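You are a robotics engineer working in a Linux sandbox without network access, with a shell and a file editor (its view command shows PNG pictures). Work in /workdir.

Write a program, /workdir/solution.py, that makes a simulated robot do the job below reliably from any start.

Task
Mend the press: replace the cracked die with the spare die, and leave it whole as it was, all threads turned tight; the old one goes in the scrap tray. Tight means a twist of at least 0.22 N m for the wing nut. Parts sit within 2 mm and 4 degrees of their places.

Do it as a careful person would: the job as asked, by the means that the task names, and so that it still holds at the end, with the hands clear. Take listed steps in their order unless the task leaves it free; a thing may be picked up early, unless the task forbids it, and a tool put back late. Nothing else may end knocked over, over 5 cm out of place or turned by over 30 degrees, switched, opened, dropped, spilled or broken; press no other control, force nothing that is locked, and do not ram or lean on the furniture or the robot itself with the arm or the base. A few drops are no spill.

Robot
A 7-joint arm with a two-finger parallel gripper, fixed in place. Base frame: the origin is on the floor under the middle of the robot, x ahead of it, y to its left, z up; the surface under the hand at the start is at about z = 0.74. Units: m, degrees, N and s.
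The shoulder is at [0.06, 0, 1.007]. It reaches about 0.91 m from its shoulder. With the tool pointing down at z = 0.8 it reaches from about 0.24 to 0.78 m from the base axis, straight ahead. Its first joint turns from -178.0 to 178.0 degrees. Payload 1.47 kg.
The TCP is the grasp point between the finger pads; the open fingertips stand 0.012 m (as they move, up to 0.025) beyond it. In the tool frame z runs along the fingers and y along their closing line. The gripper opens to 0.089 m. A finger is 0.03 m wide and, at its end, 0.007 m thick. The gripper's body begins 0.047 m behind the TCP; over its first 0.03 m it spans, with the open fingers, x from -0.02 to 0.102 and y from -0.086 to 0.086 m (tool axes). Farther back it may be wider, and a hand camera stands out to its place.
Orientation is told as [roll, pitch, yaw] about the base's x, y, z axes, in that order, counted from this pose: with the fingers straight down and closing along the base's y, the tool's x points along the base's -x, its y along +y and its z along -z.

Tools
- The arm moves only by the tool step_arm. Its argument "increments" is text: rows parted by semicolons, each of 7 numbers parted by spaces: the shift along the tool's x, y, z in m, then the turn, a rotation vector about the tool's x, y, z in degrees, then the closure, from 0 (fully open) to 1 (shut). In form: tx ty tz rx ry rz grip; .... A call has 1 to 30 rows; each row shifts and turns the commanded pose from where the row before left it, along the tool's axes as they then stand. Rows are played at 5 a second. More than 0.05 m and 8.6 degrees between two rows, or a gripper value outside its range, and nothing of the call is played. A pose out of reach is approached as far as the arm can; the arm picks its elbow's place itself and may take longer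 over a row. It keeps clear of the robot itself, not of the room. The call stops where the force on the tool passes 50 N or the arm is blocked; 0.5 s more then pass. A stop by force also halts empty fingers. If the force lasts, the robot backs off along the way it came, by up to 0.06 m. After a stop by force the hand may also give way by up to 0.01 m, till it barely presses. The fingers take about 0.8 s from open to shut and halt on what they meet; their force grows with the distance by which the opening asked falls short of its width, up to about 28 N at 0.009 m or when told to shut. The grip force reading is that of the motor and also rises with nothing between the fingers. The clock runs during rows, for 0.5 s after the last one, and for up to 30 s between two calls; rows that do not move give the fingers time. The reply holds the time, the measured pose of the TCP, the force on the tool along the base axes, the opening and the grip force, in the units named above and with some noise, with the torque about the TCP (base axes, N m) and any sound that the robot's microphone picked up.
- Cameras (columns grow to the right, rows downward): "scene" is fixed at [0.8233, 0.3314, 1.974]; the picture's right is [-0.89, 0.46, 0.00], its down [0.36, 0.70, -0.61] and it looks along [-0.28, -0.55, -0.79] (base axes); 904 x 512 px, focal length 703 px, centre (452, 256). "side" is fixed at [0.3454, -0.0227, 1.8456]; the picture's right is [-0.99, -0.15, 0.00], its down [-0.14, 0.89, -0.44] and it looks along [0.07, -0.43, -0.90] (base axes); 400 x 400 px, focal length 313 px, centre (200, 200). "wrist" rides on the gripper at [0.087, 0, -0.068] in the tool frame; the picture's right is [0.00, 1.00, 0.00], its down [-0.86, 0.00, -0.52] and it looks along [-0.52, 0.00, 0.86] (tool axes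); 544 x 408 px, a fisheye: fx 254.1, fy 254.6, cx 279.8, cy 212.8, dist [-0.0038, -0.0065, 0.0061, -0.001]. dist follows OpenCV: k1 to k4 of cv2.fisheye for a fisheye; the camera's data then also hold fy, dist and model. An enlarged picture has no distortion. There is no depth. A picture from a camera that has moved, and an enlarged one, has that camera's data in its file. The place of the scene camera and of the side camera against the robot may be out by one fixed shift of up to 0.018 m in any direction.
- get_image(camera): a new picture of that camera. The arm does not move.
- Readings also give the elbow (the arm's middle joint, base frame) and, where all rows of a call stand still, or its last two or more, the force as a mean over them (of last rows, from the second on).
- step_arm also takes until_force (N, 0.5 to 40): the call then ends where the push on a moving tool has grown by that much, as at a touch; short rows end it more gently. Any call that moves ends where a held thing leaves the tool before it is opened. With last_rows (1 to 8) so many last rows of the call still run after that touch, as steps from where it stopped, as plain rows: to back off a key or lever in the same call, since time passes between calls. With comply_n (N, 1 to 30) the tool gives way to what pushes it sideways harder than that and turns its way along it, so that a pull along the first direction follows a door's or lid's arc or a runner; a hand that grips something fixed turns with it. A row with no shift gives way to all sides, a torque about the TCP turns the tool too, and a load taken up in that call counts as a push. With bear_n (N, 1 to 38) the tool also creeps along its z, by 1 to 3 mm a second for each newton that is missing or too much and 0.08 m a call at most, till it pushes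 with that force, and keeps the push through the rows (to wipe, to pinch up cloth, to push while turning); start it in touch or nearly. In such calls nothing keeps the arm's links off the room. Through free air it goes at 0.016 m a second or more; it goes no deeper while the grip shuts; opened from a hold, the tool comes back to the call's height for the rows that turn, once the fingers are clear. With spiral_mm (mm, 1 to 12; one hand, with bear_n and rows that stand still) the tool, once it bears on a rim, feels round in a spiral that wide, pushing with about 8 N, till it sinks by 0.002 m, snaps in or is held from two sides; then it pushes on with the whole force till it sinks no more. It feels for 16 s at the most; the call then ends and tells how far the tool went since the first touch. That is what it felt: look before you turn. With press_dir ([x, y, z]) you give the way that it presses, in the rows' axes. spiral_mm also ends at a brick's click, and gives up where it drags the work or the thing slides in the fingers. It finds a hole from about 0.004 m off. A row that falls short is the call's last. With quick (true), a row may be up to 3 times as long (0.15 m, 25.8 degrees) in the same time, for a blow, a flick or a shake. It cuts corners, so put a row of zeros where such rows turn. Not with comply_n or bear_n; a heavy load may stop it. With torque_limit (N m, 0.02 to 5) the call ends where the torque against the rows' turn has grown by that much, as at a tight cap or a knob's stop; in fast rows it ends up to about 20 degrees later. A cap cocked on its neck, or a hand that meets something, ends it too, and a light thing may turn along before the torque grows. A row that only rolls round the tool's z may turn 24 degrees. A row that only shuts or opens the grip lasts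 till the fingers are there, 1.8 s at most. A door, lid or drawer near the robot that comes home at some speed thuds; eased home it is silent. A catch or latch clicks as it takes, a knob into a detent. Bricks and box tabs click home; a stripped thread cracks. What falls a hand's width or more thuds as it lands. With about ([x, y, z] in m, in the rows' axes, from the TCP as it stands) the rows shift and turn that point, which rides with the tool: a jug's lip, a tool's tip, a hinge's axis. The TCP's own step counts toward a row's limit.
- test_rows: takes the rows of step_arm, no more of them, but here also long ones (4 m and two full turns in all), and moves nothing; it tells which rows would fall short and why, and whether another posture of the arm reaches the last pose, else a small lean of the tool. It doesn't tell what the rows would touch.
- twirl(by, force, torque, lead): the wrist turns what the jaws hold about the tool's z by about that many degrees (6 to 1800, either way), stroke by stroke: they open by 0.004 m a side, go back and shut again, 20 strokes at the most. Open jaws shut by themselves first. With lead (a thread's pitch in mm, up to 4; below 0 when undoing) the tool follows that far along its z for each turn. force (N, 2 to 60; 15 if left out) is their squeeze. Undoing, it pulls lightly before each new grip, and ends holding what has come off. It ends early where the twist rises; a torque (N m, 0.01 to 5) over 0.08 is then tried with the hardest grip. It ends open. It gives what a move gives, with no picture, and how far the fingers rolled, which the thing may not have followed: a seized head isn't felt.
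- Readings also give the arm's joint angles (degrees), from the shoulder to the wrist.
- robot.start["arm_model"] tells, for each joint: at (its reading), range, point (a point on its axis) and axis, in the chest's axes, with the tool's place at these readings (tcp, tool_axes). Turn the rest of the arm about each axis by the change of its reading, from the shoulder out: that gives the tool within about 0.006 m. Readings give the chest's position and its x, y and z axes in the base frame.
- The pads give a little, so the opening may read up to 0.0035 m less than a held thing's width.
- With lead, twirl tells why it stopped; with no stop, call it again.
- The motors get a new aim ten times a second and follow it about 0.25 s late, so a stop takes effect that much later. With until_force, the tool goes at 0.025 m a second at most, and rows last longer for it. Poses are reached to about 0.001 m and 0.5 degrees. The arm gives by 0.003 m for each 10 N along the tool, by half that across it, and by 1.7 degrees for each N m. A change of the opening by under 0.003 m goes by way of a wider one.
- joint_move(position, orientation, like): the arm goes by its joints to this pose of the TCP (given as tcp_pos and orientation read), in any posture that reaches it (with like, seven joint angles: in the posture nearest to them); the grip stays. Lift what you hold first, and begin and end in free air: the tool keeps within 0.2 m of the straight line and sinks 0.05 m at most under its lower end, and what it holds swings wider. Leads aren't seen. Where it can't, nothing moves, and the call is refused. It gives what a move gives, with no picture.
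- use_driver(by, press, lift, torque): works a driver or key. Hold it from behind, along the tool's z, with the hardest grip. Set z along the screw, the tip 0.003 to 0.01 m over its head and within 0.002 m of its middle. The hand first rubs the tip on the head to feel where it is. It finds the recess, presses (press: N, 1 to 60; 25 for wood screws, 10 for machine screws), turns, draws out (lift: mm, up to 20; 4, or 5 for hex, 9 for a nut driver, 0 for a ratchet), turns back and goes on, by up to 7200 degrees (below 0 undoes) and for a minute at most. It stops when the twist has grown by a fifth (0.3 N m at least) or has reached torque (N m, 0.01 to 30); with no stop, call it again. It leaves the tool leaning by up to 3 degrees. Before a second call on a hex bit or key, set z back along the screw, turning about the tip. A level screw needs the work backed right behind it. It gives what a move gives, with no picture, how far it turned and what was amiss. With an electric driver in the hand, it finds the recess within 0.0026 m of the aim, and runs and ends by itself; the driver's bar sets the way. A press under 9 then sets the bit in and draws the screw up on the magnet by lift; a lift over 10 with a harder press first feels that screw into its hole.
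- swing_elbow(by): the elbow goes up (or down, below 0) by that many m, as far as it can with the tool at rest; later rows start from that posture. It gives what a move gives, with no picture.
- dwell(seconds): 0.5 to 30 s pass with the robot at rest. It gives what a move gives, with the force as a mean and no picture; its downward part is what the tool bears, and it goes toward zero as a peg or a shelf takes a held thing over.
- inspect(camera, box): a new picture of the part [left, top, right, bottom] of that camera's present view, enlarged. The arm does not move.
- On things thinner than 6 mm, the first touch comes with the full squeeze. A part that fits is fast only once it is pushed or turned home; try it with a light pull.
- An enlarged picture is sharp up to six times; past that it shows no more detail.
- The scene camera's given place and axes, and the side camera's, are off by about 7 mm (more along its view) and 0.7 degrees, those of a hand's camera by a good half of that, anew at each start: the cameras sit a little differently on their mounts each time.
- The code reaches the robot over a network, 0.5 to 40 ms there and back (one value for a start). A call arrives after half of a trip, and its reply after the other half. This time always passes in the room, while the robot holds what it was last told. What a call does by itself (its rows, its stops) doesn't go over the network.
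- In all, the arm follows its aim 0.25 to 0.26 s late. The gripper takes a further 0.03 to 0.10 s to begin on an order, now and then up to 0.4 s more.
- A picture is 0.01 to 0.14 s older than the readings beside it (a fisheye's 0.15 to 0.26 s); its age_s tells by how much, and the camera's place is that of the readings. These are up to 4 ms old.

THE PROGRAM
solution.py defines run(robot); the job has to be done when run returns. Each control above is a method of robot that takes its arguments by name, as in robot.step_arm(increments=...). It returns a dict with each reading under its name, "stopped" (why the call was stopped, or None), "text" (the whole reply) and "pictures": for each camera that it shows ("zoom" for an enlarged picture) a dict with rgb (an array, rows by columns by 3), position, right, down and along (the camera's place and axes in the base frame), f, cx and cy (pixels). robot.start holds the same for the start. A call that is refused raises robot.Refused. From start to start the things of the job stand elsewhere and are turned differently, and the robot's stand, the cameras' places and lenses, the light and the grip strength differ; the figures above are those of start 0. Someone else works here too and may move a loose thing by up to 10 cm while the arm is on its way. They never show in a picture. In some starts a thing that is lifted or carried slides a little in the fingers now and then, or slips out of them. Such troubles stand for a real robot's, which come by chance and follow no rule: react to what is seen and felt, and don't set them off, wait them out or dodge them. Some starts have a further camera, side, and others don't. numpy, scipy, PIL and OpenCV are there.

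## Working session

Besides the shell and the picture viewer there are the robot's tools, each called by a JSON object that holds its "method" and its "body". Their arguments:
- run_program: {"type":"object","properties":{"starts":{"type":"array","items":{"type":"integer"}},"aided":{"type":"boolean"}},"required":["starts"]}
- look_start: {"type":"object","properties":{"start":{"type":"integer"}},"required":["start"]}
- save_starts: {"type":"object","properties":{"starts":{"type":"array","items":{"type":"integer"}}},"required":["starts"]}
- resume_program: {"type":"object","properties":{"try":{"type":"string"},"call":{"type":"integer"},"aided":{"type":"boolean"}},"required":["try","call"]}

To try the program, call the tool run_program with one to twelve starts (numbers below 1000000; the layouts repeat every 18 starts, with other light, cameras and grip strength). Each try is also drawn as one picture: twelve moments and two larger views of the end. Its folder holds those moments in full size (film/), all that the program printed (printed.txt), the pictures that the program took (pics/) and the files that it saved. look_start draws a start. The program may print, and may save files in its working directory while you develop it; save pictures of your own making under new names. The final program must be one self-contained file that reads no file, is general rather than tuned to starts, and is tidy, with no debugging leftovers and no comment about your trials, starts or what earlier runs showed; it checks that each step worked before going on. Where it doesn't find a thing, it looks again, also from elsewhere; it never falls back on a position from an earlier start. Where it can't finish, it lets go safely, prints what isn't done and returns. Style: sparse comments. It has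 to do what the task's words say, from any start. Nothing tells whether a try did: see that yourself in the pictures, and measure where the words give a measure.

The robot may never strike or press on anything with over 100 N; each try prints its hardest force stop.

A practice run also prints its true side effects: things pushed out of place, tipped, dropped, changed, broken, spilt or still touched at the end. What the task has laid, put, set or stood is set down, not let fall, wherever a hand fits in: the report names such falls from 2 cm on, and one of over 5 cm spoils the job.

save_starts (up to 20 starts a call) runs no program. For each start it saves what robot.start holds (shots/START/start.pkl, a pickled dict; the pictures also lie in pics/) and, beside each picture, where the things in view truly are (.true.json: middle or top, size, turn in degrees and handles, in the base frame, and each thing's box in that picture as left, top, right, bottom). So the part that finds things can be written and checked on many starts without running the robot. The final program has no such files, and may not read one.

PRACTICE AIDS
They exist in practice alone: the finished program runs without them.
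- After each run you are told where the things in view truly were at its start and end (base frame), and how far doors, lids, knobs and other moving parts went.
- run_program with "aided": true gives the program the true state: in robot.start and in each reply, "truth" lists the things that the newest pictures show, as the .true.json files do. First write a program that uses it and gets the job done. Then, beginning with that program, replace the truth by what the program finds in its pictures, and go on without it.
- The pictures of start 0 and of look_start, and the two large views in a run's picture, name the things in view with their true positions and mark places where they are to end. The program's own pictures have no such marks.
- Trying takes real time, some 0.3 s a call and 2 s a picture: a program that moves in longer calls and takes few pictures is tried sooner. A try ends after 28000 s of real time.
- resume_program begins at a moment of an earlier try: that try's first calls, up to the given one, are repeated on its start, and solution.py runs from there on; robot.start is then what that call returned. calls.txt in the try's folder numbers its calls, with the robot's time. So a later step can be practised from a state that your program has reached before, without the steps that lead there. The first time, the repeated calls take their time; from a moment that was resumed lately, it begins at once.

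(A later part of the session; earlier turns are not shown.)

```bash
cd /workdir; sed -n 1,280p dev/src/f_job.py
```

```text
# ---------------------------------------------------------------- handling

FINGER_ROOM, FOREARM = 0.018, 0.065
MOST_LEAN = 72


def hands(width):
    """The hand round a thing of this width, nearly closed and opened; with no width it stays closed."""
    return [hand_shape(round((width + room) / MM), True) for room in (0.004, FINGER_ROOM if width else 0.004)]


class Handler(Cell):
    """Picks things up and puts them down."""

    def __init__(self, robot):
        super().__init__(robot)
        self.width, self.bad_spots, self.bad_grips = 0, [], []

    def grasps(self, part):
        """Ways to grip the part where it is, as (cost, tool pose, width). The plain grip from above costs nothing."""
        R, found = part.pose[:3, :3], []
        for rank, (height, axis, width, depths) in enumerate(part.holds):
            if axis is None:
                first = R[:, 0] if abs(R[2, 2]) > 0.98 else unit(np.cross(R[:, 2], Z))
                lines = [spin(a * R[:, 2]) @ first for a in np.arange(0, 360, 7.5)]
            else:
                lines = [R @ axis, -R @ axis]
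                lines += [unit(level(line)) for line in lines if 0.05 < abs(line[2]) < 0.4]
            for line, tilt in product([line for line in lines if abs(line[2]) < 0.95], range(-70, 71, 10)):
                ahead = unit(np.cross(line, -Z))
                axes = np.array([ahead, line, np.cross(ahead, line)]).T @ spin(tilt * Y)
                lean, askew = angle(axes[:, 2], -Z), angle(axes[:, 2], -R[:, 2])
                # To stand the part up the hand leans in turn, which it can do less far toward its camera.
                unmet = max(askew - (70 if axes[:, 0] @ R[:, 2] > 0 else 42), 0)
                for (k, depth), side in product(enumerate(depths), (0, -1, 1)) if lean < MOST_LEAN else ():
                    pads = side * (PAD - min(depth, 6)) * MM * X + (tip_length(width * MM) - depth * MM) * Z
                    cost = (lean / 6) ** 2 + (askew / 6) ** 2 + 0.3 * unmet ** 2 + 30 * rank + 15 * k + 30 * abs(side)
                    found.append((cost, placed(apply(part.pose, height * MM * Z), axes, pads), width * MM))
        return sorted(found, key=lambda grasp: grasp[0])

    def hover(self, tool, part, T=None):
        """The tool pose drawn back until the fingertips are clear of the part."""
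        return tool @ pose((apply(inv(tool), part.skin(T))[:, 2].min() - 0.05) * Z)

    def bite(self, tool, width, part, T):
        """How much of the part lies between the pads; 0 if it is in the way of the hand."""
        if hands(width)[0].distance(apply(inv(tool), part.skin(T))).min() < 0:
            return 0
        return min(np.sum(part.shape.distance(pad) < 0) for pad in apply(inv(T) @ tool, pad_points(width)))

    def risk(self, tool, width, part, T):
        """What speaks against the hand being at this pose with the part at T; infinite if it cannot be there."""
        closed, opened = hands(width)
        skin, hover = apply(tool, np.vstack([closed.skin, opened.skin])), self.hover(tool, part, T)
        if angle(tool[:3, 2], -Z) > MOST_LEAN or skin[:, 2].min() < self.table + 1.2 * MM:
            return np.inf
        near = [other for other in self.known(part) if norm(level(other.centre() - tool[:3, 3])) < 0.4]
        points = np.vstack([np.zeros((1, 3)), *[other.skin() for other in near]])
        room = np.minimum(*(hand.distance(apply(inv(tool), points)) for hand in (closed, opened)))
        if room.min() < 0.6 * MM or any(other.shape.distance(apply(inv(other.pose), skin)).min() < 0.6 * MM for other in near):
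            return np.inf
        bite, q = self.bite(tool, width, part, T) if width and not self.held else np.inf, self.arm.joints(tool)
        if bite < 2 or q is None or self.arm.joints(hover) is None:
            return np.inf
        elbow_room = norm(points[:, None] - self.arm.forearm(q)).min() - FOREARM
        if elbow_room < 0:
            return np.inf
        back, passed = hover[:3, 3] - tool[:3, 3], points if part is self.held else np.vstack([points, part.skin(T)])
        for way in (0 * Z, 0.15 * back, 0.4 * back, back, back + 0.05 * Z, back + 0.12 * Z):
            if opened.distance(apply(inv(tool), passed - way)).min() < 0:
                return np.inf
        if self.arm.above(hover, self.table + 0.33) is None:
            return np.inf
        tight = max(0, 3 - room[points[:, 2] > skin[:, 2].min()].min(initial=elbow_room / 2) / 0.005)
        blind = np.mean(self.unseen(skin) & (skin[:, 2] < self.table + 0.28))
        failed = sum(alike(tool, bad, 0.03, 15) for bad in self.bad_grips)
        return (q[6] / 130) ** 2 + 3 * tight ** 2 + 8 * blind + 200 * blind ** 2 + 40 * failed + max(20 - bite, 0)

    def choose(self, part, grasps, places):
        """The best of the grasps with the best of the places, both sorted by cost, as (tool pose, width, place)."""
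        risks, best, choice = {}, np.inf, None

        def risk(tool, width, T):
            key = (*np.round(tool[:3].ravel() * 200), width)
            if key not in risks:
                risks[key] = self.risk(tool, width, part, T)
            return risks[key]

        for cost, tool, width in grasps:
            if cost >= best or len(risks) > 6000:
                break
            cost += 0 if part is self.held else risk(tool, width, part.pose)
            for extra, place in places:
                if cost + extra >= best:
                    break
                total = cost + extra + risk(place @ inv(part.pose) @ tool, width, place)
                if total < best:
                    best, choice = total, (tool, width, place)
        return choice

    def any_grasp(self, part):
        return self.choose(part, self.grasps(part), [(0, part.pose)])

    def take_hold(self, part):
        arm = self.arm
        arm.fingers(0)
        if arm.opening < 1.5 * MM or not -4 * MM < arm.opening - self.width < 3.5 * MM:
            arm.fingers(self.width + FINGER_ROOM)
            self.lose(part)
        self.held, self.in_hand, arm.hold = part, inv(arm.tool) @ part.pose, arm.opening

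    def grip(self, part, places=None, plain=False):
        """Close the fingers on the part. Returns which of the places this grasp suits, if any."""
        arm = self.arm
        for _ in range(4):
            grasps = [grasp for grasp in self.grasps(part) if grasp[0] < 0.1 or not plain]
            suited = places and self.choose(part, grasps, places)
            choice = suited or (self.choose(part, grasps, [(0, part.pose)]) if plain and not places else self.any_grasp(part))
            if choice is None:
                self.hemmed_in = None if part in self.mounted else part
                self.lose(part)
            tool, self.width, place = choice
            arm.fingers(self.width + FINGER_ROOM)
            self.travel(self.hover(tool, part))
            before = part.pose
            self.confirm(part, STANDING if angle(before[:3, 2], Z) < 0.1 else LYING)
            if norm(part.centre() - part.centre(before)) < 0.004:
                break
        tool = part.pose @ inv(before) @ tool
        self.travel(self.hover(tool, part))
        self.bad_grips.append(tool)
        if arm.feel(tool, 5, 0.005) and norm(arm.tool[:3, 3] - tool[:3, 3]) > 1.5 * MM:
            self.lose(part)
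        arm.settle(tool, 0.7 * MM)
        self.take_hold(part)
        self.bad_grips.pop()
        if part is self.hemmed_in:
            self.hemmed_in = None
        contact = apply(self.in_hand, np.outer([hold[0] for hold in part.holds if hold[2] * MM == self.width], MM * Z))
        self.in_hand[1, 3] -= contact[0, 1]
        return place if suited else None

    def lift(self):
        arm, part = self.arm, self.held
        if arm.feel(shifted(arm.aim, (part.entry + 0.01) * Z), 14, 0.004):
            self.release()
            self.lose(part)
        if part in self.mounted:
            self.mounted.remove(part)

    def carry(self, place, gap):
        """Bring the held part to a height over a place."""
        self.travel(shifted(place, gap * Z) @ inv(self.in_hand))

    def let_go(self):
        if self.held not in self.mounted:
            self.held.pose = self.arm.tool @ self.in_hand
        self.held = self.arm.hold = None
        self.arm.set_fingers(self.width + FINGER_ROOM)

    def release(self):
        arm, part = self.arm, self.held
        self.let_go()
        arm.play([arm.row()] * 2)
        arm.move(self.hover(arm.aim, part), 0.015, rest=1)

    def from_above(self, part, spot):
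        """What speaks against taking the held part up again with the plain grip, if it stood at a spot."""
        height, _, width, depths = part.holds[0]
        T = part.resting(spot, np.eye(3))
        tcp = apply(T, (height - depths[0]) * MM * Z) + tip_length(width * MM) * Z
        return min(300, *(self.risk(pose(tcp, spin(yaw * Z) @ DOWN), width * MM, part, T) for yaw in range(0, 360, 60)))

    def parking(self, part):
        """Places for the held part, by cost. One that is held askew may be set down leaning, or on its side."""
        spots = [(40 + i / 2 + self.from_above(part, spot), spot) for i, spot in enumerate(self.free_spots(part, 12))]
        if part is self.cracked and self.tray not in self.missing:
            spots.append((0, apply(self.tray.pose, TRAY_FLOOR * Z)))
        approach, places = self.in_hand[2, :3], []
        hand = apply(inv(self.in_hand), np.vstack([shape.skin for shape in hands(self.width)]))
        for lean in (0, 8, 16, 24, 32, 90, 120) if angle(approach, -Z) > 20 else (0,):
            R = spin(lean * unit(np.cross(approach, -Z)))
            short = max((part.shape.skin @ R[2]).min() - (hand @ R[2]).min() + 1.5 * MM, 0)
            for (cost, spot), yaw in product(spots, range(0, 360, 30)) if short < 0.017 else ():
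                cost += 0.1 * lean ** 2 + 3 * short / MM + 20 * sum(norm(spot - bad) < 0.06 for bad in self.bad_spots)
                places.append((cost, part.resting(spot + short * Z, spin(yaw * Z) @ R)))
        return sorted(places, key=lambda pair: pair[0])

    def in_tray(self, p):
        return np.abs(apply(inv(self.tray.pose), p)).max() < 0.055

    def set_down(self):
        """Stand the held part on the table, or the cracked die in the tray."""
        arm, part = self.arm, self.held
        part.pose = arm.tool @ self.in_hand
        choice = self.choose(part, [(0, arm.tool, self.width)], self.parking(part))
        if choice is None:
            raise Trouble(f"there is no room for the {part.name}")
        place, tray = choice[2], self.tray.pose
        self.carry(place, 0.05)
        if self.in_tray(part.centre(place)):
            self.confirm(self.tray)
            place = self.tray.pose @ inv(tray) @ place
            self.carry(place, 0.05)
        self.sight_held(self.look_at(part))
        spot = level(part.centre(place)) + part.skin(place)[:, 2].min() * Z
        if self.risk(place @ inv(self.in_hand), self.width, part, place) == np.inf:
            place = part.resting(spot, part.pose[:3, :3])
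        tool = place @ inv(self.in_hand)
        arm.move(shifted(tool, (arm.aim[2, 3] - tool[2, 3]) * Z))
        if not arm.feel(shifted(tool, 0.012 * Z), 3, 0.005):
            arm.feel(shifted(tool, -0.008 * Z), 2.5)
        if arm.tool[2, 3] > tool[2, 3] + 0.015:
            self.bad_spots.append(spot)
            raise Trouble(f"something is in the way of the {part.name}")
        self.release()
        part.pose = upright(part.pose, self.table + TRAY_FLOOR * self.in_tray(spot) + part.foot)
        self.confirm(part)

    def ways_out(self, part):
        """Shifts along the table that bring a part further into the open, with the room that it has at their end."""
        others = self.others(part)
        for way, length in product(range(0, 360, 15), (0.06, 0.13)):
            path = np.linspace(0 * X, length * spin(way * Z) @ X, 7)
            gaps = [min(0.08, *(shape.distance(apply(inv(T), part.skin() + by)).min() for shape, T in others)) for by in path]
            end = self.on_table(part.centre() + path[-1])
            safe = self.unseen(end + grid(0.05, 0.01)).mean() < 0.2 and norm(level(end - self.arm.shoulder)) < 0.72
            if safe and min(gaps) > min(gaps[0], 0.003) - MM and gaps[-1] > gaps[0] + 0.015:
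                yield path[-1], gaps[-1]

    def sweeps(self, part):
        """Ways to push a low-lying part into the open with the closed fingers, as (cost, tool pose, shift)."""
        skin, centre = part.skin(), part.centre()
        for shift, room in self.ways_out(part) if skin[:, 2].min() < self.table + 0.012 else ():
            along = unit(shift)
            behind = level(centre) + (((skin - centre) @ along).min() - 0.004) * along + (skin[:, 2].min() + 0.011) * Z
            for yaw, tilt, aside in product(range(0, 360, 90), range(-40, 41, 20), (0, -0.008, 0.008)):
                R = spin((heading(along) + yaw) * Z) @ DOWN @ spin(tilt * Y)
                hand = hands(0)[0].skin @ R.T
                tips = hand[hand[:, 2] < hand[:, 2].min() + min(np.ptp(skin[:, 2]) - 0.009, 0.03)]
                front = level(tips.mean(0)) + ((tips - tips.mean(0)) @ along).max() * along + tips[:, 2].min() * Z
                tool = pose(behind - front + aside * np.cross(along, Z), R)
                cost = (tilt / 6) ** 2 + 10 * (yaw % 180 == 0) + (0.3 * norm(shift) + 3 * abs(aside) - room) / MM
                for by in np.linspace(0 * X, shift, 3):
                    cost += self.risk(shifted(tool, by), 0, part, shifted(part.pose, by)) / 3 if cost < np.inf else 0
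                if cost < np.inf:
                    yield cost, tool, shift + 0.008 * along

    def sweep(self, part, tool, shift):
        arm = self.arm
        arm.fingers(0)
        self.travel(self.hover(tool, part))
        self.confirm(part, LYING)
        if not arm.feel(tool, 4, 0.005):
            arm.feel(shifted(tool, shift), 6, 0.005)
        self.missing[part] = part.centre() + level(arm.tool[:3, 3] - tool[:3, 3])
        arm.move(self.hover(shifted(arm.aim, -0.04 * shift), part), 0.015)

    def insert(self, place, short=0.0):
        """Lower the held part onto the press, peck by peck, until it is within short of its seat."""
        arm, part = self.arm, self.held
        on_stand, gap = inv(self.stand.pose) @ place, part.entry
        self.carry(place, gap + 0.02)
        rings = [(r, 360 * k / n) for r, n in ((0, 2), (0.6, 4), (1.2, 6)) for k in range(n)]
        for i, (radius, way) in enumerate(rings):
            if i in (0, 1, 6):
                view = self.look_at(part, self.stand, margin=0)
                self.sight_held(view)
                self.sight(self.stand, view)
            place = shifted(self.stand.pose @ on_stand, radius * MM * spin(way * Z) @ unit(level(arm.tool[:3, 0])))
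            tool = place @ inv(self.in_hand)
            if i == 0 and self.risk(shifted(tool, short * Z), self.width, part, place) == np.inf:
                raise Trouble(f"the {part.name} has slid in the fingers")
            if i and norm(level(tool[:3, 3] - arm.aim[:3, 3])) > 0.004:
                gap = part.entry
                arm.move(shifted(arm.aim, 0.02 * Z))
            arm.move(shifted(tool, (arm.aim[2, 3] - tool[2, 3]) * Z), rest=1)
            ready = shifted(tool, (gap + 0.002) * Z)
            if arm.aim[2, 3] < ready[2, 3] + 0.002 or not arm.feel(ready, 3):
```

```bash
cd /workdir; sed -n 281,540p dev/src/f_job.py
```

```text
                arm.settle(ready)
                arm.feel(shifted(arm.aim, -(gap + 0.006) * Z), 3)
            gap = arm.tool[2, 3] - tool[2, 3]
            if gap < short + 0.0018:
                return
            arm.move(shifted(arm.aim, 0.002 * Z))
        raise Trouble(f"the {part.name} does not go in")


# ------------------------------------------------------------------ the job

SWING = 90  # how far the last joint goes either way in a stroke
TIGHT = 0.3


class Job(Handler):

    def __init__(self, robot):
        super().__init__(robot)
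        self.scrapped = False
        self.loose = self.nuts[::-1]

    # Threads

    def height(self, nut):
        return nut.pose[2, 3] - self.seat(nut)[2, 3]

    def on_stud(self, nut, height):
        return pose(self.seat(nut)[:3, 3] + height * Z, spin(heading(nut.pose[:3, 0]) * Z))

    def wrist_angle(self):
        return self.arm.reply["joint angles"][6]

    def turn(self, degrees, lead=PITCH, pace=22.5, **options):
        """Turn the held nut along its thread; positive tightens. Returns True if the twist stopped it."""
        arm, nut, count = self.arm, self.held, int(abs(degrees) / pace) + 1
        axis = self.in_hand if pace <= 8 else pose(R=DOWN)  # only a pure roll may go faster
        step = axis @ pose(-lead * degrees / 360 / count * Z, spin(-degrees / count * Z)) @ inv(axis)
        before = heading(arm.tool[:3, 0])
        stopped = arm.play([arm.row(step[:3, 3], rotvec(step[:3, :3]))] * count, **options)
        done = wrap(before - heading(arm.tool[:3, 0]) - degrees / 2) + degrees / 2
        nut.pose = nut.pose @ pose(-lead * done / 360 * Z, spin(-done * Z))
        return stopped

    def swing_back(self, way):
        """Let go of the wings and take them again half a turn further round."""
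        arm, nut, known = self.arm, self.held, self.held.pose
        self.let_go()
        nut.pose = known
        arm.play([arm.row(), arm.row(-0.012 * Z), arm.row()] + [arm.row(turn=way * 22.5 * Z)] * 8)
        tool = max((tool for cost, tool, _ in self.grasps(nut) if cost < 0.1), key=lambda tool: tool[:3, 0] @ arm.aim[:3, 0])
        arm.play([arm.row()] + arm.line(tool, 0.007))
        self.take_hold(nut)

    def wind(self, degrees, **options):
        """Turn the held nut down by any angle, with new grips where the wrist runs out."""
        while degrees > 1:
            if SWING - self.wrist_angle() < min(degrees, 20):
                self.swing_back(-1)
            stroke = min(degrees, max(SWING - self.wrist_angle(), 20))
            if self.turn(stroke, **options):
                return
            degrees -= stroke

    def comes_up(self, undo=0):
        """Pull lightly on the held nut while undoing it by some degrees, and see whether the hand rises."""
        arm = self.arm
        low = arm.tool[2, 3]
        arm.move(shifted(arm.aim, (low + 0.0042 - arm.aim[2, 3]) * Z), rest=2)
        if arm.tool[2, 3] - low < 0.002 and undo > 0:
            self.turn(-undo, pace=12, torque_limit=0.2)
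        if arm.tool[2, 3] - low > 0.0022:
            return True
        arm.move(shifted(arm.aim, (arm.tool[2, 3] - 0.0003 - arm.aim[2, 3]) * Z))
        return False

    def unscrew(self, nut):
        nut.pose = self.on_stud(nut, self.height(nut))
        self.grip(nut, plain=True)
        for _ in range(20):
            stroke = max(SWING + self.wrist_angle(), 0)
            if nut in self.mounted and self.height(nut) < THREAD_START - 0.002:
                self.turn(-stroke)
            elif self.comes_up(stroke):
                return
            self.swing_back(1)
        raise Trouble(f"the {nut.name} does not come off")

    def start_thread(self, nut):
        """Turn the nut forward under a light push, until it holds."""
        arm = self.arm
        nut.pose = arm.tool @ self.in_hand
        for _ in range(3):
            nut.pose = self.on_stud(nut, THREAD_START)
            arm.move(shifted(arm.aim, -0.0015 * Z))
            self.turn(max(SWING - self.wrist_angle(), 60), pace=8, torque_limit=0.2)
            if not self.comes_up():
                return
            self.turn(-SWING - self.wrist_angle(), 0, 8, torque_limit=0.15)
            arm.feel(shifted(arm.aim, -0.009 * Z), 3)
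        raise Trouble(f"the {nut.name} does not take the thread")

    def screw_on(self, nut):
        self.start_thread(nut)
        self.mounted.append(nut)
        self.swing_back(-1)
        self.wind(360 * self.height(nut) / PITCH - 30, torque_limit=0.2)
        self.release()
        if self.height(nut) > 0.002:
            self.clear_away(nut)

    def twist(self):
        moments = []
        for _ in range(4):
            self.arm.rest()
            moments.append(self.arm.reply["moment"][2])
        return np.mean(moments)

    # Steps

    def clear_away(self, part):
        """Take a part from wherever it is and stand it on the table, or the cracked die in the tray."""
        if part is not self.held:
            off = inv(self.seat(part)) @ part.pose
            if part in self.nuts and norm(off[:2, 3]) < 0.003 and -0.003 < off[2, 3] < 0.01 and angle(off[:3, 2], Z) < 10:
                self.unscrew(part)
            else:
                self.grip(part)
            self.lift()
        self.set_down()
        self.scrapped |= part is self.cracked and self.in_tray(part.centre())

    def make_room(self, part):
        """Get at a part that could not be gripped: sweep it clear, or take away what stands next to it."""
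        if self.any_grasp(part):
            return self.clear_away(part)
        if way := min(self.sweeps(part), key=lambda way: way[0], default=None):
            return self.sweep(part, *way[1:])
        gaps = {other: norm(level(other.centre() - part.centre())) - other.radius for other in self.parts[2:]
                if other not in (part, *self.mounted) and not self.in_tray(other.centre())}
        in_the_way = [other for other in sorted(gaps, key=gaps.get) if gaps[other] < 0.09] + self.mounted[-1:]
        if not in_the_way:
            self.lose(part)
        self.clear_away(in_the_way[0])

    def put_on(self, part):
        if part in self.nuts:
            seats = [(0, self.seat(part) @ pose(R=spin(yaw * Z))) for yaw in range(0, 360, 30)]
        else:
            seats = [(0 if i == 0 or part is self.spare else 10, T) for i, T in enumerate(part.turns(self.seat(part)))]
        place = self.grip(part, seats, plain=part in self.nuts)
        self.lift()
        if place is None:
            self.bad_spots.append(self.on_table(part.centre()))
            return self.set_down()
        if part in self.nuts:
            self.insert(place, THREAD_START)
            return self.screw_on(part)
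        self.insert(place)
        self.release()
        part.pose = upright(part.pose, place[2, 3])
        self.confirm(part)
        if norm(part.pose[:3, 3] - self.seat(part)[:3, 3]) > 0.003:
            self.lose(part)
        part.pose = pose(self.seat(part)[:3, 3], part.pose[:3, :3])
        self.mounted.append(part)

    def tighten(self, nut):
        """Draw a nut up a little. The bridge rocks on the barrel, so the nuts take turns until both are tight."""
        arm, idle = self.arm, self.twist()
        self.grip(nut, plain=True)
        self.loose.reverse()
        for _ in range(7):
            self.wind(4.5, pace=8)
            if arm.reply["moment"][2] - idle > TIGHT and self.twist() - idle > TIGHT:
                self.loose.remove(nut)
                break
        self.release()

    def next_step(self):
        """What is to be done now, as (method, part), or None at the end."""
        if self.held:
            return self.clear_away, self.held
        for part in self.parts:
            if part in self.missing:
                return self.find_press if part is self.stand else self.find, part
        if self.hemmed_in:
            return self.make_room, self.hemmed_in
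        for part in self.parts[2:]:
            if part not in self.mounted and not (self.scrapped if part is self.cracked else self.stands(part)):
                return self.clear_away, part
        if not self.scrapped:
            return self.clear_away, self.mounted[-1]
        for part in (self.spare, self.barrel, self.bridge, *self.nuts):
            if part not in self.mounted:
                return self.put_on, part
        return (self.tighten, self.loose[0]) if self.loose else None

    def recover(self):
        """Find out what is left in the fingers, and get clear of the work."""
        arm, part = self.arm, self.held
        arm.rest(1)
        if part and arm.opening < 1.5 * MM:
            if part in self.mounted:
                self.mounted.remove(part)
            self.missing[part] = (part.centre(arm.held_at @ self.in_hand) + part.centre(arm.tool @ self.in_hand)) / 2
            self.held = arm.hold = None
        elif part in self.mounted:
            self.release()
        elif part:
            arm.hold = arm.opening
        goal = shifted(arm.tool, 0.05 * (Z if self.held else -arm.tool[:3, 2]))
        if arm.joints(goal) is not None and arm.feel(goal, 14, 0.005) and self.held:
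            self.release()
            self.missing[part] = part.centre()

    def work(self):
        patience = Counter()
        while (step := self.next_step()) and patience[step] < 12:
            patience[step] += 1
            if not self.attempt(*step):
                patience[step] += 1
                any(self.attempt(self.recover) for _ in range(2))

    def attempt(self, step, *parts):
        try:
            step(*parts)
        except (Trouble, self.robot.Refused, ValueError) as trouble:
            print(f"Setback: {trouble}")
            return False
        return True

    def withdraw(self):
        arm, part = self.arm, self.held
        if part:
            arm.feel(shifted(arm.aim, (self.table - arm.aim[2, 3]) * Z), 3, 0.005)
            self.release()
        goal = arm.above(arm.aim, self.table + 0.36)
        if goal is not None:
            arm.move(goal)

    def left_undone(self):
        undone = [] if self.scrapped else ["the cracked die is not in the scrap tray"]
        undone += [f"the {part.name} is not on the press"
                   for part in (self.spare, self.barrel, self.bridge, *self.nuts) if part not in self.mounted]
        return undone + [f"the {nut.name} is not tight" for nut in self.loose if nut in self.mounted and self.scrapped]


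def run(robot):
    job = Job(robot)
    job.work()
    job.attempt(job.withdraw)
    undone = job.left_undone()
    print("Not done: " + "; ".join(undone) if undone else "The press is mended.")
```

```bash
cd /workdir; pkill -f plansim; cat dev/drift.py; cat dev/lat.py; python3 dev/drift.py runs/035_start25* runs/035_start26* 2>&1 | tail -80
```

```text
# drift.py RUN... : true stand position at each picture, by step
import sys,pickle,re,numpy as np
for run in sys.argv[1:]:
    steps=[(int(m.group(1)),m.group(2)[:3]+':'+m.group(3)[:3]) for l in open(f'/workdir/runs/{run}/log.txt') if (m:=re.match(r'\[(\d+) \d+\] ===== \d+ (\S+) (.*)',l))]
    S=[(int(m.group(1)),np.array(m.group(2).split(),float)) for l in open(f'/workdir/runs/{run}/log.txt') if (m:=re.match(r'\[(\d+) \d+\] (?:sight press True|calibrate True) \[(.*?)\]',l))]
    T=[]
    with open(f'/workdir/runs/{run}/views.pkl','rb') as f:
        while True:
            try: d=pickle.load(f)
            except EOFError: break
            t=[x for x in d['truth'] if x['name']=='press stand' and 'centre' in x]
            if t: T.append((d['call'],np.array(t[0]['centre'][:2])*1000))
    out=[]; last=T[0][1]; 
    for c,p in T:
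        if np.abs(p-last).max()>0.5: out.append(f"{[n for k,n in steps if k<c][-1]}@{c}{(p-T[0][1]).round().astype(int).tolist()}"); last=p
    print(run[-3:],' '.join(out).replace(', ',','))
import sys,re,numpy as np
np.set_printoptions(precision=1,suppress=True,linewidth=200)
run,a,b=sys.argv[1],int(sys.argv[2]),int(sys.argv[3]); ref=None
for l in open(f'/workdir/runs/{run}/log.txt'):
    m=re.match(r'\[(\d+) \d+\]',l)
    if not m or not a<=int(m.group(1))<=b: continue
    if (g:=re.search(r'sight (.*?) True \[(.*?)\].*err \[(.*?)\]',l)):
        p=np.array(g.group(2).split(),float); print(m.group(1),'sight',g.group(1),p,'err',g.group(3))
        if 'nut' in g.group(1): ref=p
    elif (g:=re.search(r'\. step_ (\d+) (\{.*?\})? ?\[(.*?)\] \[(.*?)\] F \[(.*?)\].*op (\S+) j \S+ (\S+)',l)) and ref is not None:
        p=np.array(g.group(3).split(','),float)*1000; F=np.array(g.group(5).split(','),float); r=(ref-[60,0,0])*[1,1,0]; r/=np.linalg.norm(r); t=np.array([-r[1],r[0],0]); d=p-ref
        print(f"{m.group(1)} n{g.group(1)} j7 {float(g.group(7)):4.0f} op {float(g.group(6))*1000:2.0f} d {d@r:4.1f} {d@t:4.1f} F {F@r:4.1f} {F@t:4.1f} {F[2]:4.1f}",end=' |' + ('\n' if float(g.group(6))<0.006 and g.group(1)=='2' else ''))
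Traceback (most recent call last):
  File "/workdir/dev/drift.py", line 4, in <module>
    steps=[(int(m.group(1)),m.group(2)[:3]+':'+m.group(3)[:3]) for l in open(f'/workdir/runs/{run}/log.txt') if (m:=re.match(r'\[(\d+) \d+\] ===== \d+ (\S+) (.*)',l))]
                                                                        ~~~~^^^^^^^^^^^^^^^^^^^^^^^^^^^^^^^^
FileNotFoundError: [Errno 2] No such file or directory: '/workdir/runs/runs/035_start250/log.txt'
```

```bash
cd /workdir; cat dev/hooks.py; cat dev/build.py; ls runs/035_start250; sed -n 1,60p runs/035_start250/calls.txt | cut -c1-200
```

```text
# ===== DEV HOOKS =====
import pickle, time, traceback, base64, zlib, io
np.set_printoptions(precision=2, suppress=True, linewidth=200)
LOG = open('log.txt', 'w', buffering=1)
class Dev: truth = []; calls = 0; t = 0; job = None; npic = 0; score = []
def log(*a): print(f'[{Dev.calls} {Dev.t:.0f}]', *a, file=LOG)
class Spy:
    def __init__(s, r): s.r, s.start, s.Refused = r, r.start, r.Refused
    def __getattr__(s, name):
        def call(**k):
            Dev.calls += 1
            try: rep = getattr(s.r, name)(**k)
            except s.r.Refused as e: log('REFUSED', name, k, e); raise
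            Dev.t = rep.get('t', Dev.t)
            if rep.get('truth') is not None: Dev.truth = rep['truth']
            if 'tcp_pos' in rep and name not in ('get_image', 'inspect'):
                o = {a: b for a, b in k.items() if a not in ('increments', 'like')}
                snd = rep['text'].split('1.0]]')[-1].strip().replace('\n', ' ')
                log('   .', name[:5], k.get('increments', '').count(';') + 1, o or '', rep['tcp_pos'], rep['orientation'], 'F', rep.get('mean force', rep['contact_force']), 'M', rep['moment'], 'op', rep['opening'], 'j', rep['joint angles'][2], rep['joint angles'][6], 'STOP ' + rep['stopped'] if rep['stopped'] else '', snd[-120:] if 'sound' in snd or 'heard' in snd else '')
                j = Dev.job
                if j and j.held and rep.get('truth'):
                    t = true_of(j.held, np.array(rep['tcp_pos']))
                    if t:
                        R = Rotation.from_euler('xyz', rep['orientation'], degrees=True).as_matrix() @ DOWN
                        e = R.T @ (np.array(t['centre']) - rep['tcp_pos']) - apply(j.in_hand, j.held.middle)
                        if norm(e) > 0.002: log('      SLID', j.held.name, e * 1000, t['centre'], t['tilt'])
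            return rep
        return call
NAMES = {'press': 'press stand', 'barrel': 'brass barrel', 'bridge': 'press bridge', 'first wing nut': 'wing nut', 'second wing nut': 'wing nut'}
def true_of(part, near):
    ts = [t for t in Dev.truth if t['name'] == NAMES.get(part.name, part.name) and 'centre' in t]
    return min(ts, key=lambda t: norm(np.array(t['centre']) - near), default=None)
def versus(part):
    if part.pose is None: return 'none'
    c = part.centre(); t = true_of(part, c); s = f'{c * 1000} yaw {heading(part.pose[:3, 0]):.1f} tilt {angle(part.pose[:3, 2], Z):.1f}'
    if t: s += f" | err {(c - t['centre']) * 1000} yaw {wrap(heading(part.pose[:3, 0]) - t['yaw'], part.symmetry or 360):.1f} truetilt {t['tilt']}"
    return s
def watch(cls, name, after=None, before=None):
    f = getattr(cls, name)
    def g(self, *a, **k):
        if before: before(self, *a, **k)
        t0 = time.process_time(); n = len(Dev.score); r = f(self, *a, **k)
        if after and after(self, r, *a, **k): log(name, *after(self, r, *a, **k), f'({time.process_time() - t0:.1f}s)', np.array(Dev.score[n:][:8]))
        return r
    g.__name__ = name; setattr(cls, name, g)
_fit = fit
def fit(*a, **k):
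    r = _fit(*a, **k); Dev.score.append(r[1]); return r
_look = Arm.look
def look(self, points=None):
    v = _look(self, points); j = Dev.job
    with open('views.pkl', 'ab') as f:
        pickle.dump(dict(call=Dev.calls, lens={k: x for k, x in v.lens.items() if k != 'rgb'}, png=cv2.imencode('.png', v.rgb)[1], tool=v.tool, camera=v.camera, opening=v.opening, truth=Dev.truth, state=state(j, False)), f)
    return v
Arm.look = look
watch(Cell, 'sight', lambda s, r, p, *a, **k: (p.name, r, versus(p)))
watch(Cell, 'sight_held', lambda s, r, v: (s.held.name, r, versus(s.held), 'inhand', s.in_hand[:3, 3] * 1000, s.in_hand[:3, 2] * 57.3))
watch(Cell, 'find', lambda s, r, p, *a: (p.name, versus(p)))
watch(Cell, 'likely_places', lambda s, r, p, *a: (p.name, len(r), [np.round(T, 3).tolist() for T in r[:4]]))
watch(Cell, 'calibrate', lambda s, r, *a: (r, versus(s.stand), 'mount', (inv(s.arm.nominal_mount) @ s.arm.mount)[:3, 3] * 1000, rotvec((inv(s.arm.nominal_mount) @ s.arm.mount)[:3, :3])))
watch(Cell, 'feel_height', lambda s, r: (s.table, versus(s.stand)))
watch(Cell, 'green_spots', lambda s, r, *a: (r,))
watch(Handler, 'choose', lambda s, r, p, *a: (p.name, None if r is None else (round(heading(r[0][:3, 0])), 'lean', round(angle(r[0][:3, 2], -Z)), 'w', r[1], 'tcp', (inv(p.pose) @ r[0])[:3, 3] * 1000, r[2][:3, 3] * 1000, round(heading(r[2][:3, 0])), round(angle(r[2][:3, 2], Z)))))
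watch(Handler, 'take_hold', lambda s, r, p: (p.name, s.arm.opening) if s.width > 0.005 else ())
watch(Job, 'twist', lambda s, r: (round(r, 3), s.held and round(s.height(s.held) * 1000, 2)))
watch(Job, 'comes_up', lambda s, r, *a: (r, a, round(s.height(s.held) * 1000, 2)))
watch(Cell, 'recognise', lambda s, r, p, q, v: (p.name, q * 1000, round(r[1], 2), 'tilt', round(angle(r[0][:3, 2], Z))))
watch(Arm, 'settle', lambda s, r, g, *a: ((s.tool[:3, 3] - g[:3, 3]) * 1000, rotvec(s.tool[:3, :3] @ g[:3, :3].T)))
def state(j, full=True):
    d = dict(loose=[j.parts.index(p) for p in j.loose], poses=[p.pose for p in j.parts], missing={j.parts.index(p): x for p, x in j.missing.items()}, extra={k: getattr(j, k) for k in ('scrapped', 'bad_spots', 'bad_grips') if hasattr(j, k)}, mounted=[j.parts.index(p) for p in j.mounted], held=j.held and j.parts.index(j.held), in_hand=j.in_hand, wood=j.wood, table=j.table, width=getattr(j, 'width', 0),
             arm={k: getattr(j.arm, k) for k in ('aim', 'hold', 'held_at', 'closure', 'mount', 'nominal_mount', 'model')})
    d['hemmed'] = j.hemmed_in and j.parts.index(j.hemmed_in)
    if full:
        d['survey'] = [({k: x for k, x in v.lens.items() if k != 'rgb'}, cv2.imencode('.jpg', v.rgb, [cv2.IMWRITE_JPEG_QUALITY, 90])[1], v.tool, v.camera, v.opening, cv2.imencode('.png', np.uint8(m))[1]) for v, m in j.survey]
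    return d
def restore(j, d):
    for p, T in zip(j.parts, d['poses']): p.pose = p.pose if T is None else T
    j.missing = {j.parts[i]: x for i, x in d.get('missing', {i: None for i, T in enumerate(d['poses']) if T is None}).items()}
    j.hemmed_in = j.parts[d['hemmed']] if isinstance(d.get('hemmed'), int) else None
    if 'loose' in d: j.loose = [j.parts[i] for i in d['loose']]
    for k, x in d.get('extra', {}).items(): setattr(j, k, x)
    j.mounted = [j.parts[i] for i in d['mounted']]; j.held = d['held'] and j.parts[d['held']]
    j.in_hand, j.wood, j.table, j.width = d['in_hand'], d['wood'], d['table'], d['width']
    for k, x in d['arm'].items(): setattr(j.arm, k, x)
    j.survey = []
    for lens, jpg, tool, cam, op, m in d.get('survey', []):
        v = View({**lens, 'rgb': cv2.imdecode(jpg, 1)}, tool, op); v.camera = cam; j.survey.append((v, cv2.imdecode(m, 0) > 0))
RESUME = None
ONLY = None
Dev.step = 0
class Abort(BaseException): pass
_next = Job.next_step
def next_step(self):
    s = _next(self)
    pickle.dump({**state(self), 'step': Dev.step, 'calls': Dev.calls}, open(f'state{Dev.step}.pkl', 'wb'))
    if s: log('=====', Dev.step, s[0].__name__, s[1].name)
    if Dev.step == ONLY or Dev.t > LIMIT: raise Abort('limit')
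    Dev.step += 1
    return s
Job.next_step = next_step
def attempt(self, step, *parts):
    try: step(*parts)
    except (Trouble, self.robot.Refused) as e:
        log('TROUBLE', step.__name__, str(e)[:100], '<', ' '.join(f.name for f in traceback.extract_tb(e.__traceback__)[1:] if f.name != 'g'))
        Dev.troubles += 1
        if 'not found' in str(e): raise Abort(str(e))
        return False
    return True
Job.attempt = attempt
Dev.troubles = 0
LIMIT = 2600
def after(job): pass
def run(robot):
    spy = Spy(robot)
    if RESUME:
        d = pickle.loads(zlib.decompress(base64.b85decode(RESUME))); Dev.step = d['step']; Dev.calls = d['calls']
        spy.start = {**robot.start, 'arm_model': d['arm']['model'], 'pictures': {'wrist': {**d['survey'][0][0], 'rgb': np.zeros((408, 544, 3), np.uint8)}}}
    job = Dev.job = Job(spy)
    if RESUME: restore(job, d)
    try:
        job.work(); after(job); job.withdraw()
        print('end', job.left_undone(), Dev.troubles, Dev.calls, Dev.t)
    except (Exception, Abort) as e:
        log(traceback.format_exc()); print('FAILED step', Dev.step, repr(e)[:100], Dev.calls, Dev.t)
# usage: build.py [final] [only=N] [resume=runs/x/stateK.pkl] [extra=file.py]
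import sys,glob,pickle,zlib,base64
o=dict(a.split('=') if '=' in a else (a,1) for a in sys.argv[1:])
s=''.join(open('/workdir/dev/src/'+f).read().strip('\n')+'\n\n\n' for f in ['a_geom.py','b_parts.py','b_hand.py','c_vis.py','d_arm.py','e_cell.py','f_job.py']).rstrip('\n')+'\n'
if 'final' not in o:
    s+=open('/workdir/dev/hooks.py').read()
    if 'only' in o: s+=f"ONLY = {o['only']}\n"
    if 'resume' in o:
        b=open(o['resume'],'rb').read(); print('resume at call',pickle.loads(b)['calls']); s+=f"RESUME = {base64.b85encode(zlib.compress(b))!r}\n"
    if 'extra' in o: s+=open(o['extra']).read()
open(o.get('out','/workdir/solution.py'),'w').write(s); compile(s,'s','exec')
calls.txt
film
film.png
log.txt
pics
printed.txt
solution.py
state0.pkl
state1.pkl
state10.pkl
state11.pkl
state12.pkl
state13.pkl
state14.pkl
state15.pkl
state16.pkl
state17.pkl
state18.pkl
state19.pkl
state2.pkl
state3.pkl
state4.pkl
state5.pkl
state6.pkl
state7.pkl
state8.pkl
state9.pkl
views.pkl
1 3.6 s joint_move
2 4.6 s step_arm
3 4.6 s get_image
4 9.3 s joint_move
5 10.3 s step_arm
6 10.3 s get_image
7 10.4 s inspect
8 13.5 s joint_move
9 14.4 s step_arm
10 14.5 s get_image
11 14.5 s inspect
12 18.1 s joint_move
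13 19.8 s step_arm
14 19.9 s get_image
15 19.9 s inspect
16 22.6 s step_arm
17 25.6 s joint_move
18 26.5 s step_arm
19 28.9 s step_arm
20 29.6 s step_arm
21 30.6 s step_arm
22 33.6 s joint_move
23 34.6 s step_arm
24 34.6 s inspect
25 37.6 s joint_move
26 38.6 s step_arm
27 38.6 s inspect
28 41.7 s joint_move
29 42.6 s step_arm
30 42.6 s inspect
31 44.1 s get_image
32 50.5 s joint_move
33 51.5 s step_arm
34 51.5 s inspect
35 54.5 s joint_move
36 55.5 s step_arm
37 55.5 s inspect
38 58.5 s joint_move
39 59.5 s step_arm
40 59.5 s inspect
41 61.0 s get_image
42 62.2 s step_arm
43 66.8 s joint_move
44 68.0 s step_arm
45 68.0 s inspect
46 69.0 s step_arm
47 71.0 s step_arm
48 72.3 s step_arm
49 73.0 s step_arm
50 76.0 s step_arm
51 77.1 s step_arm
52 78.5 s step_arm
53 80.6 s step_arm
54 83.5 s step_arm
55 84.7 s step_arm
56 86.0 s step_arm
57 88.2 s step_arm
58 91.7 s step_arm
59 92.9 s step_arm
60 94.2 s step_arm
```

```bash
cd /workdir; python3 dev/build.py final; python3 dev/drift.py $(cd runs; ls -d 035_start*); python3 dev/lat.py 035_start250 40 130
```

```text
250 cle:sec@107[0,1] cle:fir@184[0,0] cle:cra@247[0,1] put:sec@397[-1,1]
251 cle:sec@110[0,1] put:sec@505[-1,1] tig:sec@578[-1,2]
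252 put:sec@417[-1,0]
253 put:sec@416[-1,0] tig:sec@490[-1,1]
254 cle:fir@189[-1,0] put:sec@401[-1,1]
255 tig:sec@525[-1,1]
256 cle:sec@109[-1,1] put:sec@446[-2,1] tig:sec@521[-2,2]
257 tig:sec@518[0,1] tig:sec@624[0,0] tig:fir@648[0,1]
258 cle:fir@185[-1,0]
259 tig:sec@460[-1,0]
260 cle:sec@109[0,1] cle:fir@184[-1,1]
261 tig:fir@506[0,1]
45 sight second wing nut [ 480.7 -331.9  929. ] err -0.31  0.12  0.05
46 n2 j7  -84 op 22 d  1.1 -2.8 F  0.6 -0.6  0.0 |47 n7 j7  -84 op 22 d  0.3 -0.5 F  0.1  0.3 -0.5 |48 n2 j7  -84 op  4 d  0.5 -0.8 F  0.6 -0.0  0.2 |
49 n1 j7  -89 op  4 d  0.6 -0.7 F  3.2 -0.7  1.0 |50 n11 j7   88 op 22 d -0.2  0.1 F  0.3 -0.0 -0.1 |51 n3 j7   88 op 22 d  0.0  0.8 F  0.8 -0.1  0.0 |52 n2 j7   88 op  4 d  0.3  1.0 F  1.1  0.1 -0.1 |
53 n8 j7  -87 op  4 d  0.1 -1.4 F  0.1 -1.6 -1.8 |54 n11 j7   90 op 22 d  0.2 -0.1 F  0.4 -0.7  0.7 |55 n3 j7   89 op 22 d  0.6 -0.1 F -0.2 -0.1 -0.1 |56 n2 j7   89 op  4 d  0.3  0.1 F -0.2 -0.2  0.3 |
57 n8 j7  -87 op  4 d  0.4 -0.6 F -1.2 -0.1 -4.2 |58 n11 j7   91 op 22 d -0.1  0.1 F -0.3 -0.6  0.6 |59 n3 j7   90 op 22 d -0.0 -0.3 F  0.1  0.6  0.3 |60 n2 j7   90 op  4 d  0.0 -0.4 F  0.3 -0.2 -0.2 |
61 n9 j7  -87 op  4 d  0.2 -0.0 F -0.5  0.1  2.0 |62 n11 j7   90 op 22 d  0.9 -0.0 F -0.7 -0.8  0.5 |63 n3 j7   90 op 22 d  0.9 -0.2 F  0.2 -0.5 -0.3 |64 n2 j7   90 op  4 d  0.4  0.9 F -1.8  0.7  0.1 |
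65 n8 j7  -87 op  4 d  0.1 -1.4 F -1.0 -2.2  2.1 |66 n11 j7   91 op 22 d -0.1 -0.7 F  0.1  0.2  0.1 |67 n3 j7   90 op 22 d -0.5 -1.0 F -0.7 -0.8  0.9 |68 n2 j7   90 op  4 d  0.2 -1.1 F  0.3 -0.0 -0.0 |
69 n9 j7  -87 op  4 d -0.1  1.0 F -0.7  2.1  0.1 |70 n11 j7   90 op 22 d  0.3 -0.9 F -0.4 -0.2  0.0 |71 n3 j7   90 op 22 d  0.2  0.8 F -0.3 -0.5 -0.4 |72 n2 j7   90 op  4 d  0.0  0.8 F -0.4 -0.1  0.2 |
73 n8 j7  -87 op  4 d  0.2 -1.0 F -1.8 -1.6  0.5 |74 n11 j7   91 op 22 d  0.3 -0.8 F  0.7 -0.1  0.3 |75 n3 j7   90 op 22 d -0.1 -0.5 F -0.4 -0.0  0.1 |76 n2 j7   90 op  4 d -0.1 -0.5 F -0.0  0.1 -0.1 |
77 n8 j7  -87 op  4 d  0.2  0.1 F  0.1  0.7 -0.4 |78 n11 j7   90 op 22 d  0.7  0.3 F -0.3  0.2 -0.4 |79 n3 j7   90 op 22 d -0.1  1.3 F  0.2 -0.4  0.5 |80 n2 j7   90 op  4 d  0.1  1.3 F  0.5 -0.0 -0.3 |
81 n9 j7  -88 op  4 d -0.0 -1.6 F -0.3 -1.0  1.9 |82 n11 j7   90 op 22 d  0.3 -0.3 F -0.5 -0.0  0.0 |83 n3 j7   90 op 22 d -0.0 -0.3 F  0.7  0.4 -0.4 |84 n2 j7   90 op  4 d -0.1 -0.2 F  0.0 -0.1  0.3 |
85 n9 j7  -87 op  4 d -0.1  0.0 F -0.3 -0.5  0.2 |86 n11 j7   90 op 22 d  0.2 -0.6 F  0.2 -0.2  0.4 |87 n3 j7   90 op 22 d  0.5 -0.6 F -0.3 -0.1  0.6 |88 n2 j7   90 op  4 d  0.1 -0.6 F -1.7  0.6  0.5 |
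89 n3 j7   90 op  4 d  0.0 -0.6 F  3.1  0.4 -7.8 |90 n15 j7  -86 op  4 d -0.1  0.3 F  0.1  2.1 -9.8 |91 n1 j7  -86 op  4 d -0.1  0.3 F -3.4  2.8 -6.3 |92 n11 j7   91 op 22 d -0.3  0.0 F -0.7 -0.2  0.5 |93 n3 j7   90 op 22 d -0.0  0.3 F -1.2  0.4  0.3 |94 n2 j7   91 op  4 d -0.1  0.4 F -0.1 -0.0 -0.1 |
95 n3 j7   91 op  4 d -0.1  0.4 F  2.9 -0.0 -6.8 |96 n16 j7  -88 op  4 d  0.0 -0.6 F -1.4 -2.6 -12.4 |97 n1 j7  -88 op  4 d -0.0 -0.6 F -4.3 -1.8  0.1 |98 n11 j7   90 op 22 d  0.5  0.1 F  0.3 -0.5 -0.3 |99 n3 j7   89 op 22 d  0.6 -0.6 F  0.5 -0.8  0.1 |100 n2 j7   89 op  4 d -0.0 -0.6 F -1.5 -0.0  0.2 |
101 n3 j7   89 op  4 d -0.1 -0.5 F -1.3 -1.6 -6.0 |102 n15 j7  -87 op  4 d  1.9  1.3 F -0.6 -1.1 -1.2 |103 n6 j7  -87 op  4 d -0.4  0.8 F -0.1 -0.6 -0.3 |104 n3 j7  -87 op  4 d  1.6 -1.2 F  1.3  0.4  0.4 |106 n9 j7   -8 op  4 d -156.9  0.8 F -0.7 -0.1  0.9 |108 n1 j7   -8 op  4 d -155.5  0.2 F -0.9  0.8 -0.9 |109 n8 j7   -8 op  4 d -156.5  0.4 F -0.4  0.2 -0.1 |110 n10 j7   -8 op  4 d -156.5  0.9 F -0.8  0.4  0.7 |111 n2 j7   -8 op 22 d -156.5  0.9 F  0.1 -0.0 -0.2 |112 n4 j7   -8 op 22 d -153.3  1.2 F -0.9 -0.5  0.4 |113 sight second wing nut [ 358.4 -234.1  751. ] err  0.43 -0.05  0.05
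114 n2 j7   -8 op 22 d  3.1  0.1 F  0.1 -0.2  0.1 |115 n8 j7   -8 op 22 d  2.5 -1.3 F -0.3  0.1 -0.6 |117 n3 j7   84 op 22 d 141.8 -120.7 F  0.1 -0.1  0.5 |118 sight first wing nut [ 395.7 -417.3  929. ] err -0.32 -0.33  0.05
119 n2 j7   84 op 22 d  0.0 -0.1 F  0.1 -0.3  0.1 |120 n7 j7   84 op 22 d -0.1  0.7 F  0.2  0.2  0.0 |121 n2 j7   84 op 22 d -0.1  0.7 F  0.1  0.7 -0.2 |122 n2 j7   84 op 22 d -0.4 -0.1 F -0.1 -0.4 -0.1 |123 n2 j7   83 op  4 d  0.1 -0.0 F  1.3  0.2 -0.1 |
124 n8 j7  -88 op  4 d -0.2  0.8 F  1.0  4.2  0.2 |125 n11 j7   90 op 22 d -0.1 -1.0 F  0.5  0.1  0.6 |126 n3 j7   90 op 22 d -0.8 -0.3 F  0.4 -0.1 -0.3 |127 n2 j7   90 op  4 d -0.4 -0.4 F  1.9 -0.4 -0.1 |
128 n8 j7  -87 op  4 d -0.3  0.9 F  1.8  1.3 -4.5 |129 n11 j7   90 op 22 d  0.3 -0.2 F  1.2 -0.6  0.3 |130 n3 j7   90 op 22 d -1.2 -0.4 F  0.2 -0.3  0.3 |
```

```bash
cd /workdir; awk 'length>126 {print FILENAME": "FNR": "length": "$0}' dev/src/*.py; cat dev/sub.py; python3 -m pyflakes solution.py 2>&1 | head
```

```text
dev/src/b_parts.py: 14: 127:         shape.add(Shape(1).lathe([(3.95, NUT_Z), (3.95, STUD_Z - 3), (3, STUD_Z - 1.8), (2.9, STUD_Z)], [3], at=x * X), pose())
dev/src/c_vis.py: 141: 138:             found += [fit(views, shape, moved, spread, others, (12, 8, 5, 3, 2)) for _, moved in scan(view, shape, [T], depths, step / 2)]
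dev/src/d_arm.py: 124: 128:             self.read(self.robot.joint_move(position=goal[:3, 3].tolist(), orientation=orientation.tolist(), like=end.tolist()))
dev/src/e_cell.py: 200: 130:             gap = np.minimum(gap, away - 0.03 * (other in (self.stand, self.tray, self.spare)) - 0.07 * (other is self.hemmed_in))
dev/src/e_cell.py: 276: 128:         gap = np.min([points[:, 2] - self.table] + [shape.distance(apply(inv(T), points)) for shape, T in self.others(part)], 0)
dev/src/e_cell.py: 303: 131:             starts = [part.resting(self.on_table(p), R) if low else placed(p, R, part.middle) for R in part.attitudes(tilts, turn)]
dev/src/f_job.py: 61: 127:         if room.min() < 0.6 * MM or any(other.shape.distance(apply(inv(other.pose), skin)).min() < 0.6 * MM for other in near):
def sub(f,a,b,n=1):
    f='/workdir/dev/'+f; s=open(f).read(); assert s.count(a)==n,(f,a,s.count(a)); open(f,'w').write(s.replace(a,b))
def between(f,a,b,new):
    f='/workdir/dev/'+f; s=open(f).read(); i=s.index(a); k=s.index(b,i) if b else len(s); open(f,'w').write(s[:i]+new+s[k:])
python3.13: No module named pyflakes
```

```bash
cd /workdir; awk 'length>120 {print FILENAME": "FNR": "length": "$0}' dev/src/*.py
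```

```text
dev/src/b_parts.py: 14: 127:         shape.add(Shape(1).lathe([(3.95, NUT_Z), (3.95, STUD_Z - 3), (3, STUD_Z - 1.8), (2.9, STUD_Z)], [3], at=x * X), pose())
dev/src/b_parts.py: 34: 121:     shape.lathe([(13.85, 12), (13.85, 24.5), (12.3, 26), (5.85, 26), (5.85, 61), (8.8, 61), (8.8, 77.5), (7.3, 79)], [0])
dev/src/b_parts.py: 44: 125:     wing = [(6.5, 2.6), (18, 8.1), (19.1, 10), (19.5, 18.7), (18.6, 20.8), (16.7, 21.7), (12.3, 21.3), (10.6, 20), (6.5, 11)]
dev/src/c_vis.py: 55: 124:         hidden = np.any((pixels < 3) | (pixels > self.size - 4), -1) | (unit(points - self.eye) @ self.camera[:3, 2] < 0.52)
dev/src/c_vis.py: 141: 138:             found += [fit(views, shape, moved, spread, others, (12, 8, 5, 3, 2)) for _, moved in scan(view, shape, [T], depths, step / 2)]
dev/src/c_vis.py: 181: 121:                 step = np.linalg.solve(weighted @ rates + np.diag(prior ** -2), weighted @ offsets - change / prior ** 2)
dev/src/d_arm.py: 25: 125:         self.tool = pose(reply["tcp_pos"], Rotation.from_euler("xyz", reply["orientation"], degrees=True).as_matrix() @ DOWN)
dev/src/d_arm.py: 124: 128:             self.read(self.robot.joint_move(position=goal[:3, 3].tolist(), orientation=orientation.tolist(), like=end.tolist()))
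dev/src/e_cell.py: 88: 122:         """Bring the camera to a distance from the target, with the last joint at about roll. Returns whether it could."""
dev/src/e_cell.py: 200: 130:             gap = np.minimum(gap, away - 0.03 * (other in (self.stand, self.tray, self.spare)) - 0.07 * (other is self.hemmed_in))
dev/src/e_cell.py: 202: 121:         edge = cv2.distanceTransform(np.uint8(smooth(table, 5) > 0.6).reshape(side, side), cv2.DIST_L2, 5).ravel() * 0.01
dev/src/e_cell.py: 206: 121:         return peaks(worth * (np.minimum(gap, edge) > size + 0.01) * (out > 0.32) * (out < 0.66), points, 0.04, 0, count)
dev/src/e_cell.py: 276: 128:         gap = np.min([points[:, 2] - self.table] + [shape.distance(apply(inv(T), points)) for shape, T in self.others(part)], 0)
dev/src/e_cell.py: 281: 123:         return peaks(weight / (1 + 0.5 * (norm(level(points - around)) / reach) ** 3), points, 0.02 + part.radius, 0.12, 3)
dev/src/e_cell.py: 292: 124:         twin = any(other.shape is part.shape and norm(other.centre() - part.centre(T)) < 0.01 for other in self.known(part))
dev/src/e_cell.py: 301: 126:         rounds = [([0], 5, step / 2, STANDING, 8)] * bool(low) + [(range(0, 181, 15), 15, step, LOOSE, 60)] * bool(part.holds)
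dev/src/e_cell.py: 303: 131:             starts = [part.resting(self.on_table(p), R) if low else placed(p, R, part.middle) for R in part.attitudes(tilts, turn)]
dev/src/e_cell.py: 305: 122:             best = max([best] + [pair for pair in found if self.may_rest(part, pair[0], views)], key=lambda pair: pair[1])
dev/src/f_job.py: 61: 127:         if room.min() < 0.6 * MM or any(other.shape.distance(apply(inv(other.pose), skin)).min() < 0.6 * MM for other in near):
dev/src/f_job.py: 119: 126:             choice = suited or (self.choose(part, grasps, [(0, part.pose)]) if plain and not places else self.any_grasp(part))
dev/src/f_job.py: 226: 126:             gaps = [min(0.08, *(shape.distance(apply(inv(T), part.skin() + by)).min() for shape, T in others)) for by in path]
dev/src/f_job.py: 331: 125:         tool = max((tool for cost, tool, _ in self.grasps(nut) if cost < 0.1), key=lambda tool: tool[:3, 0] @ arm.aim[:3, 0])
dev/src/f_job.py: 405: 122:             if part in self.nuts and norm(off[:2, 3]) < 0.003 and -0.003 < off[2, 3] < 0.01 and angle(off[:3, 2], Z) < 10:
```

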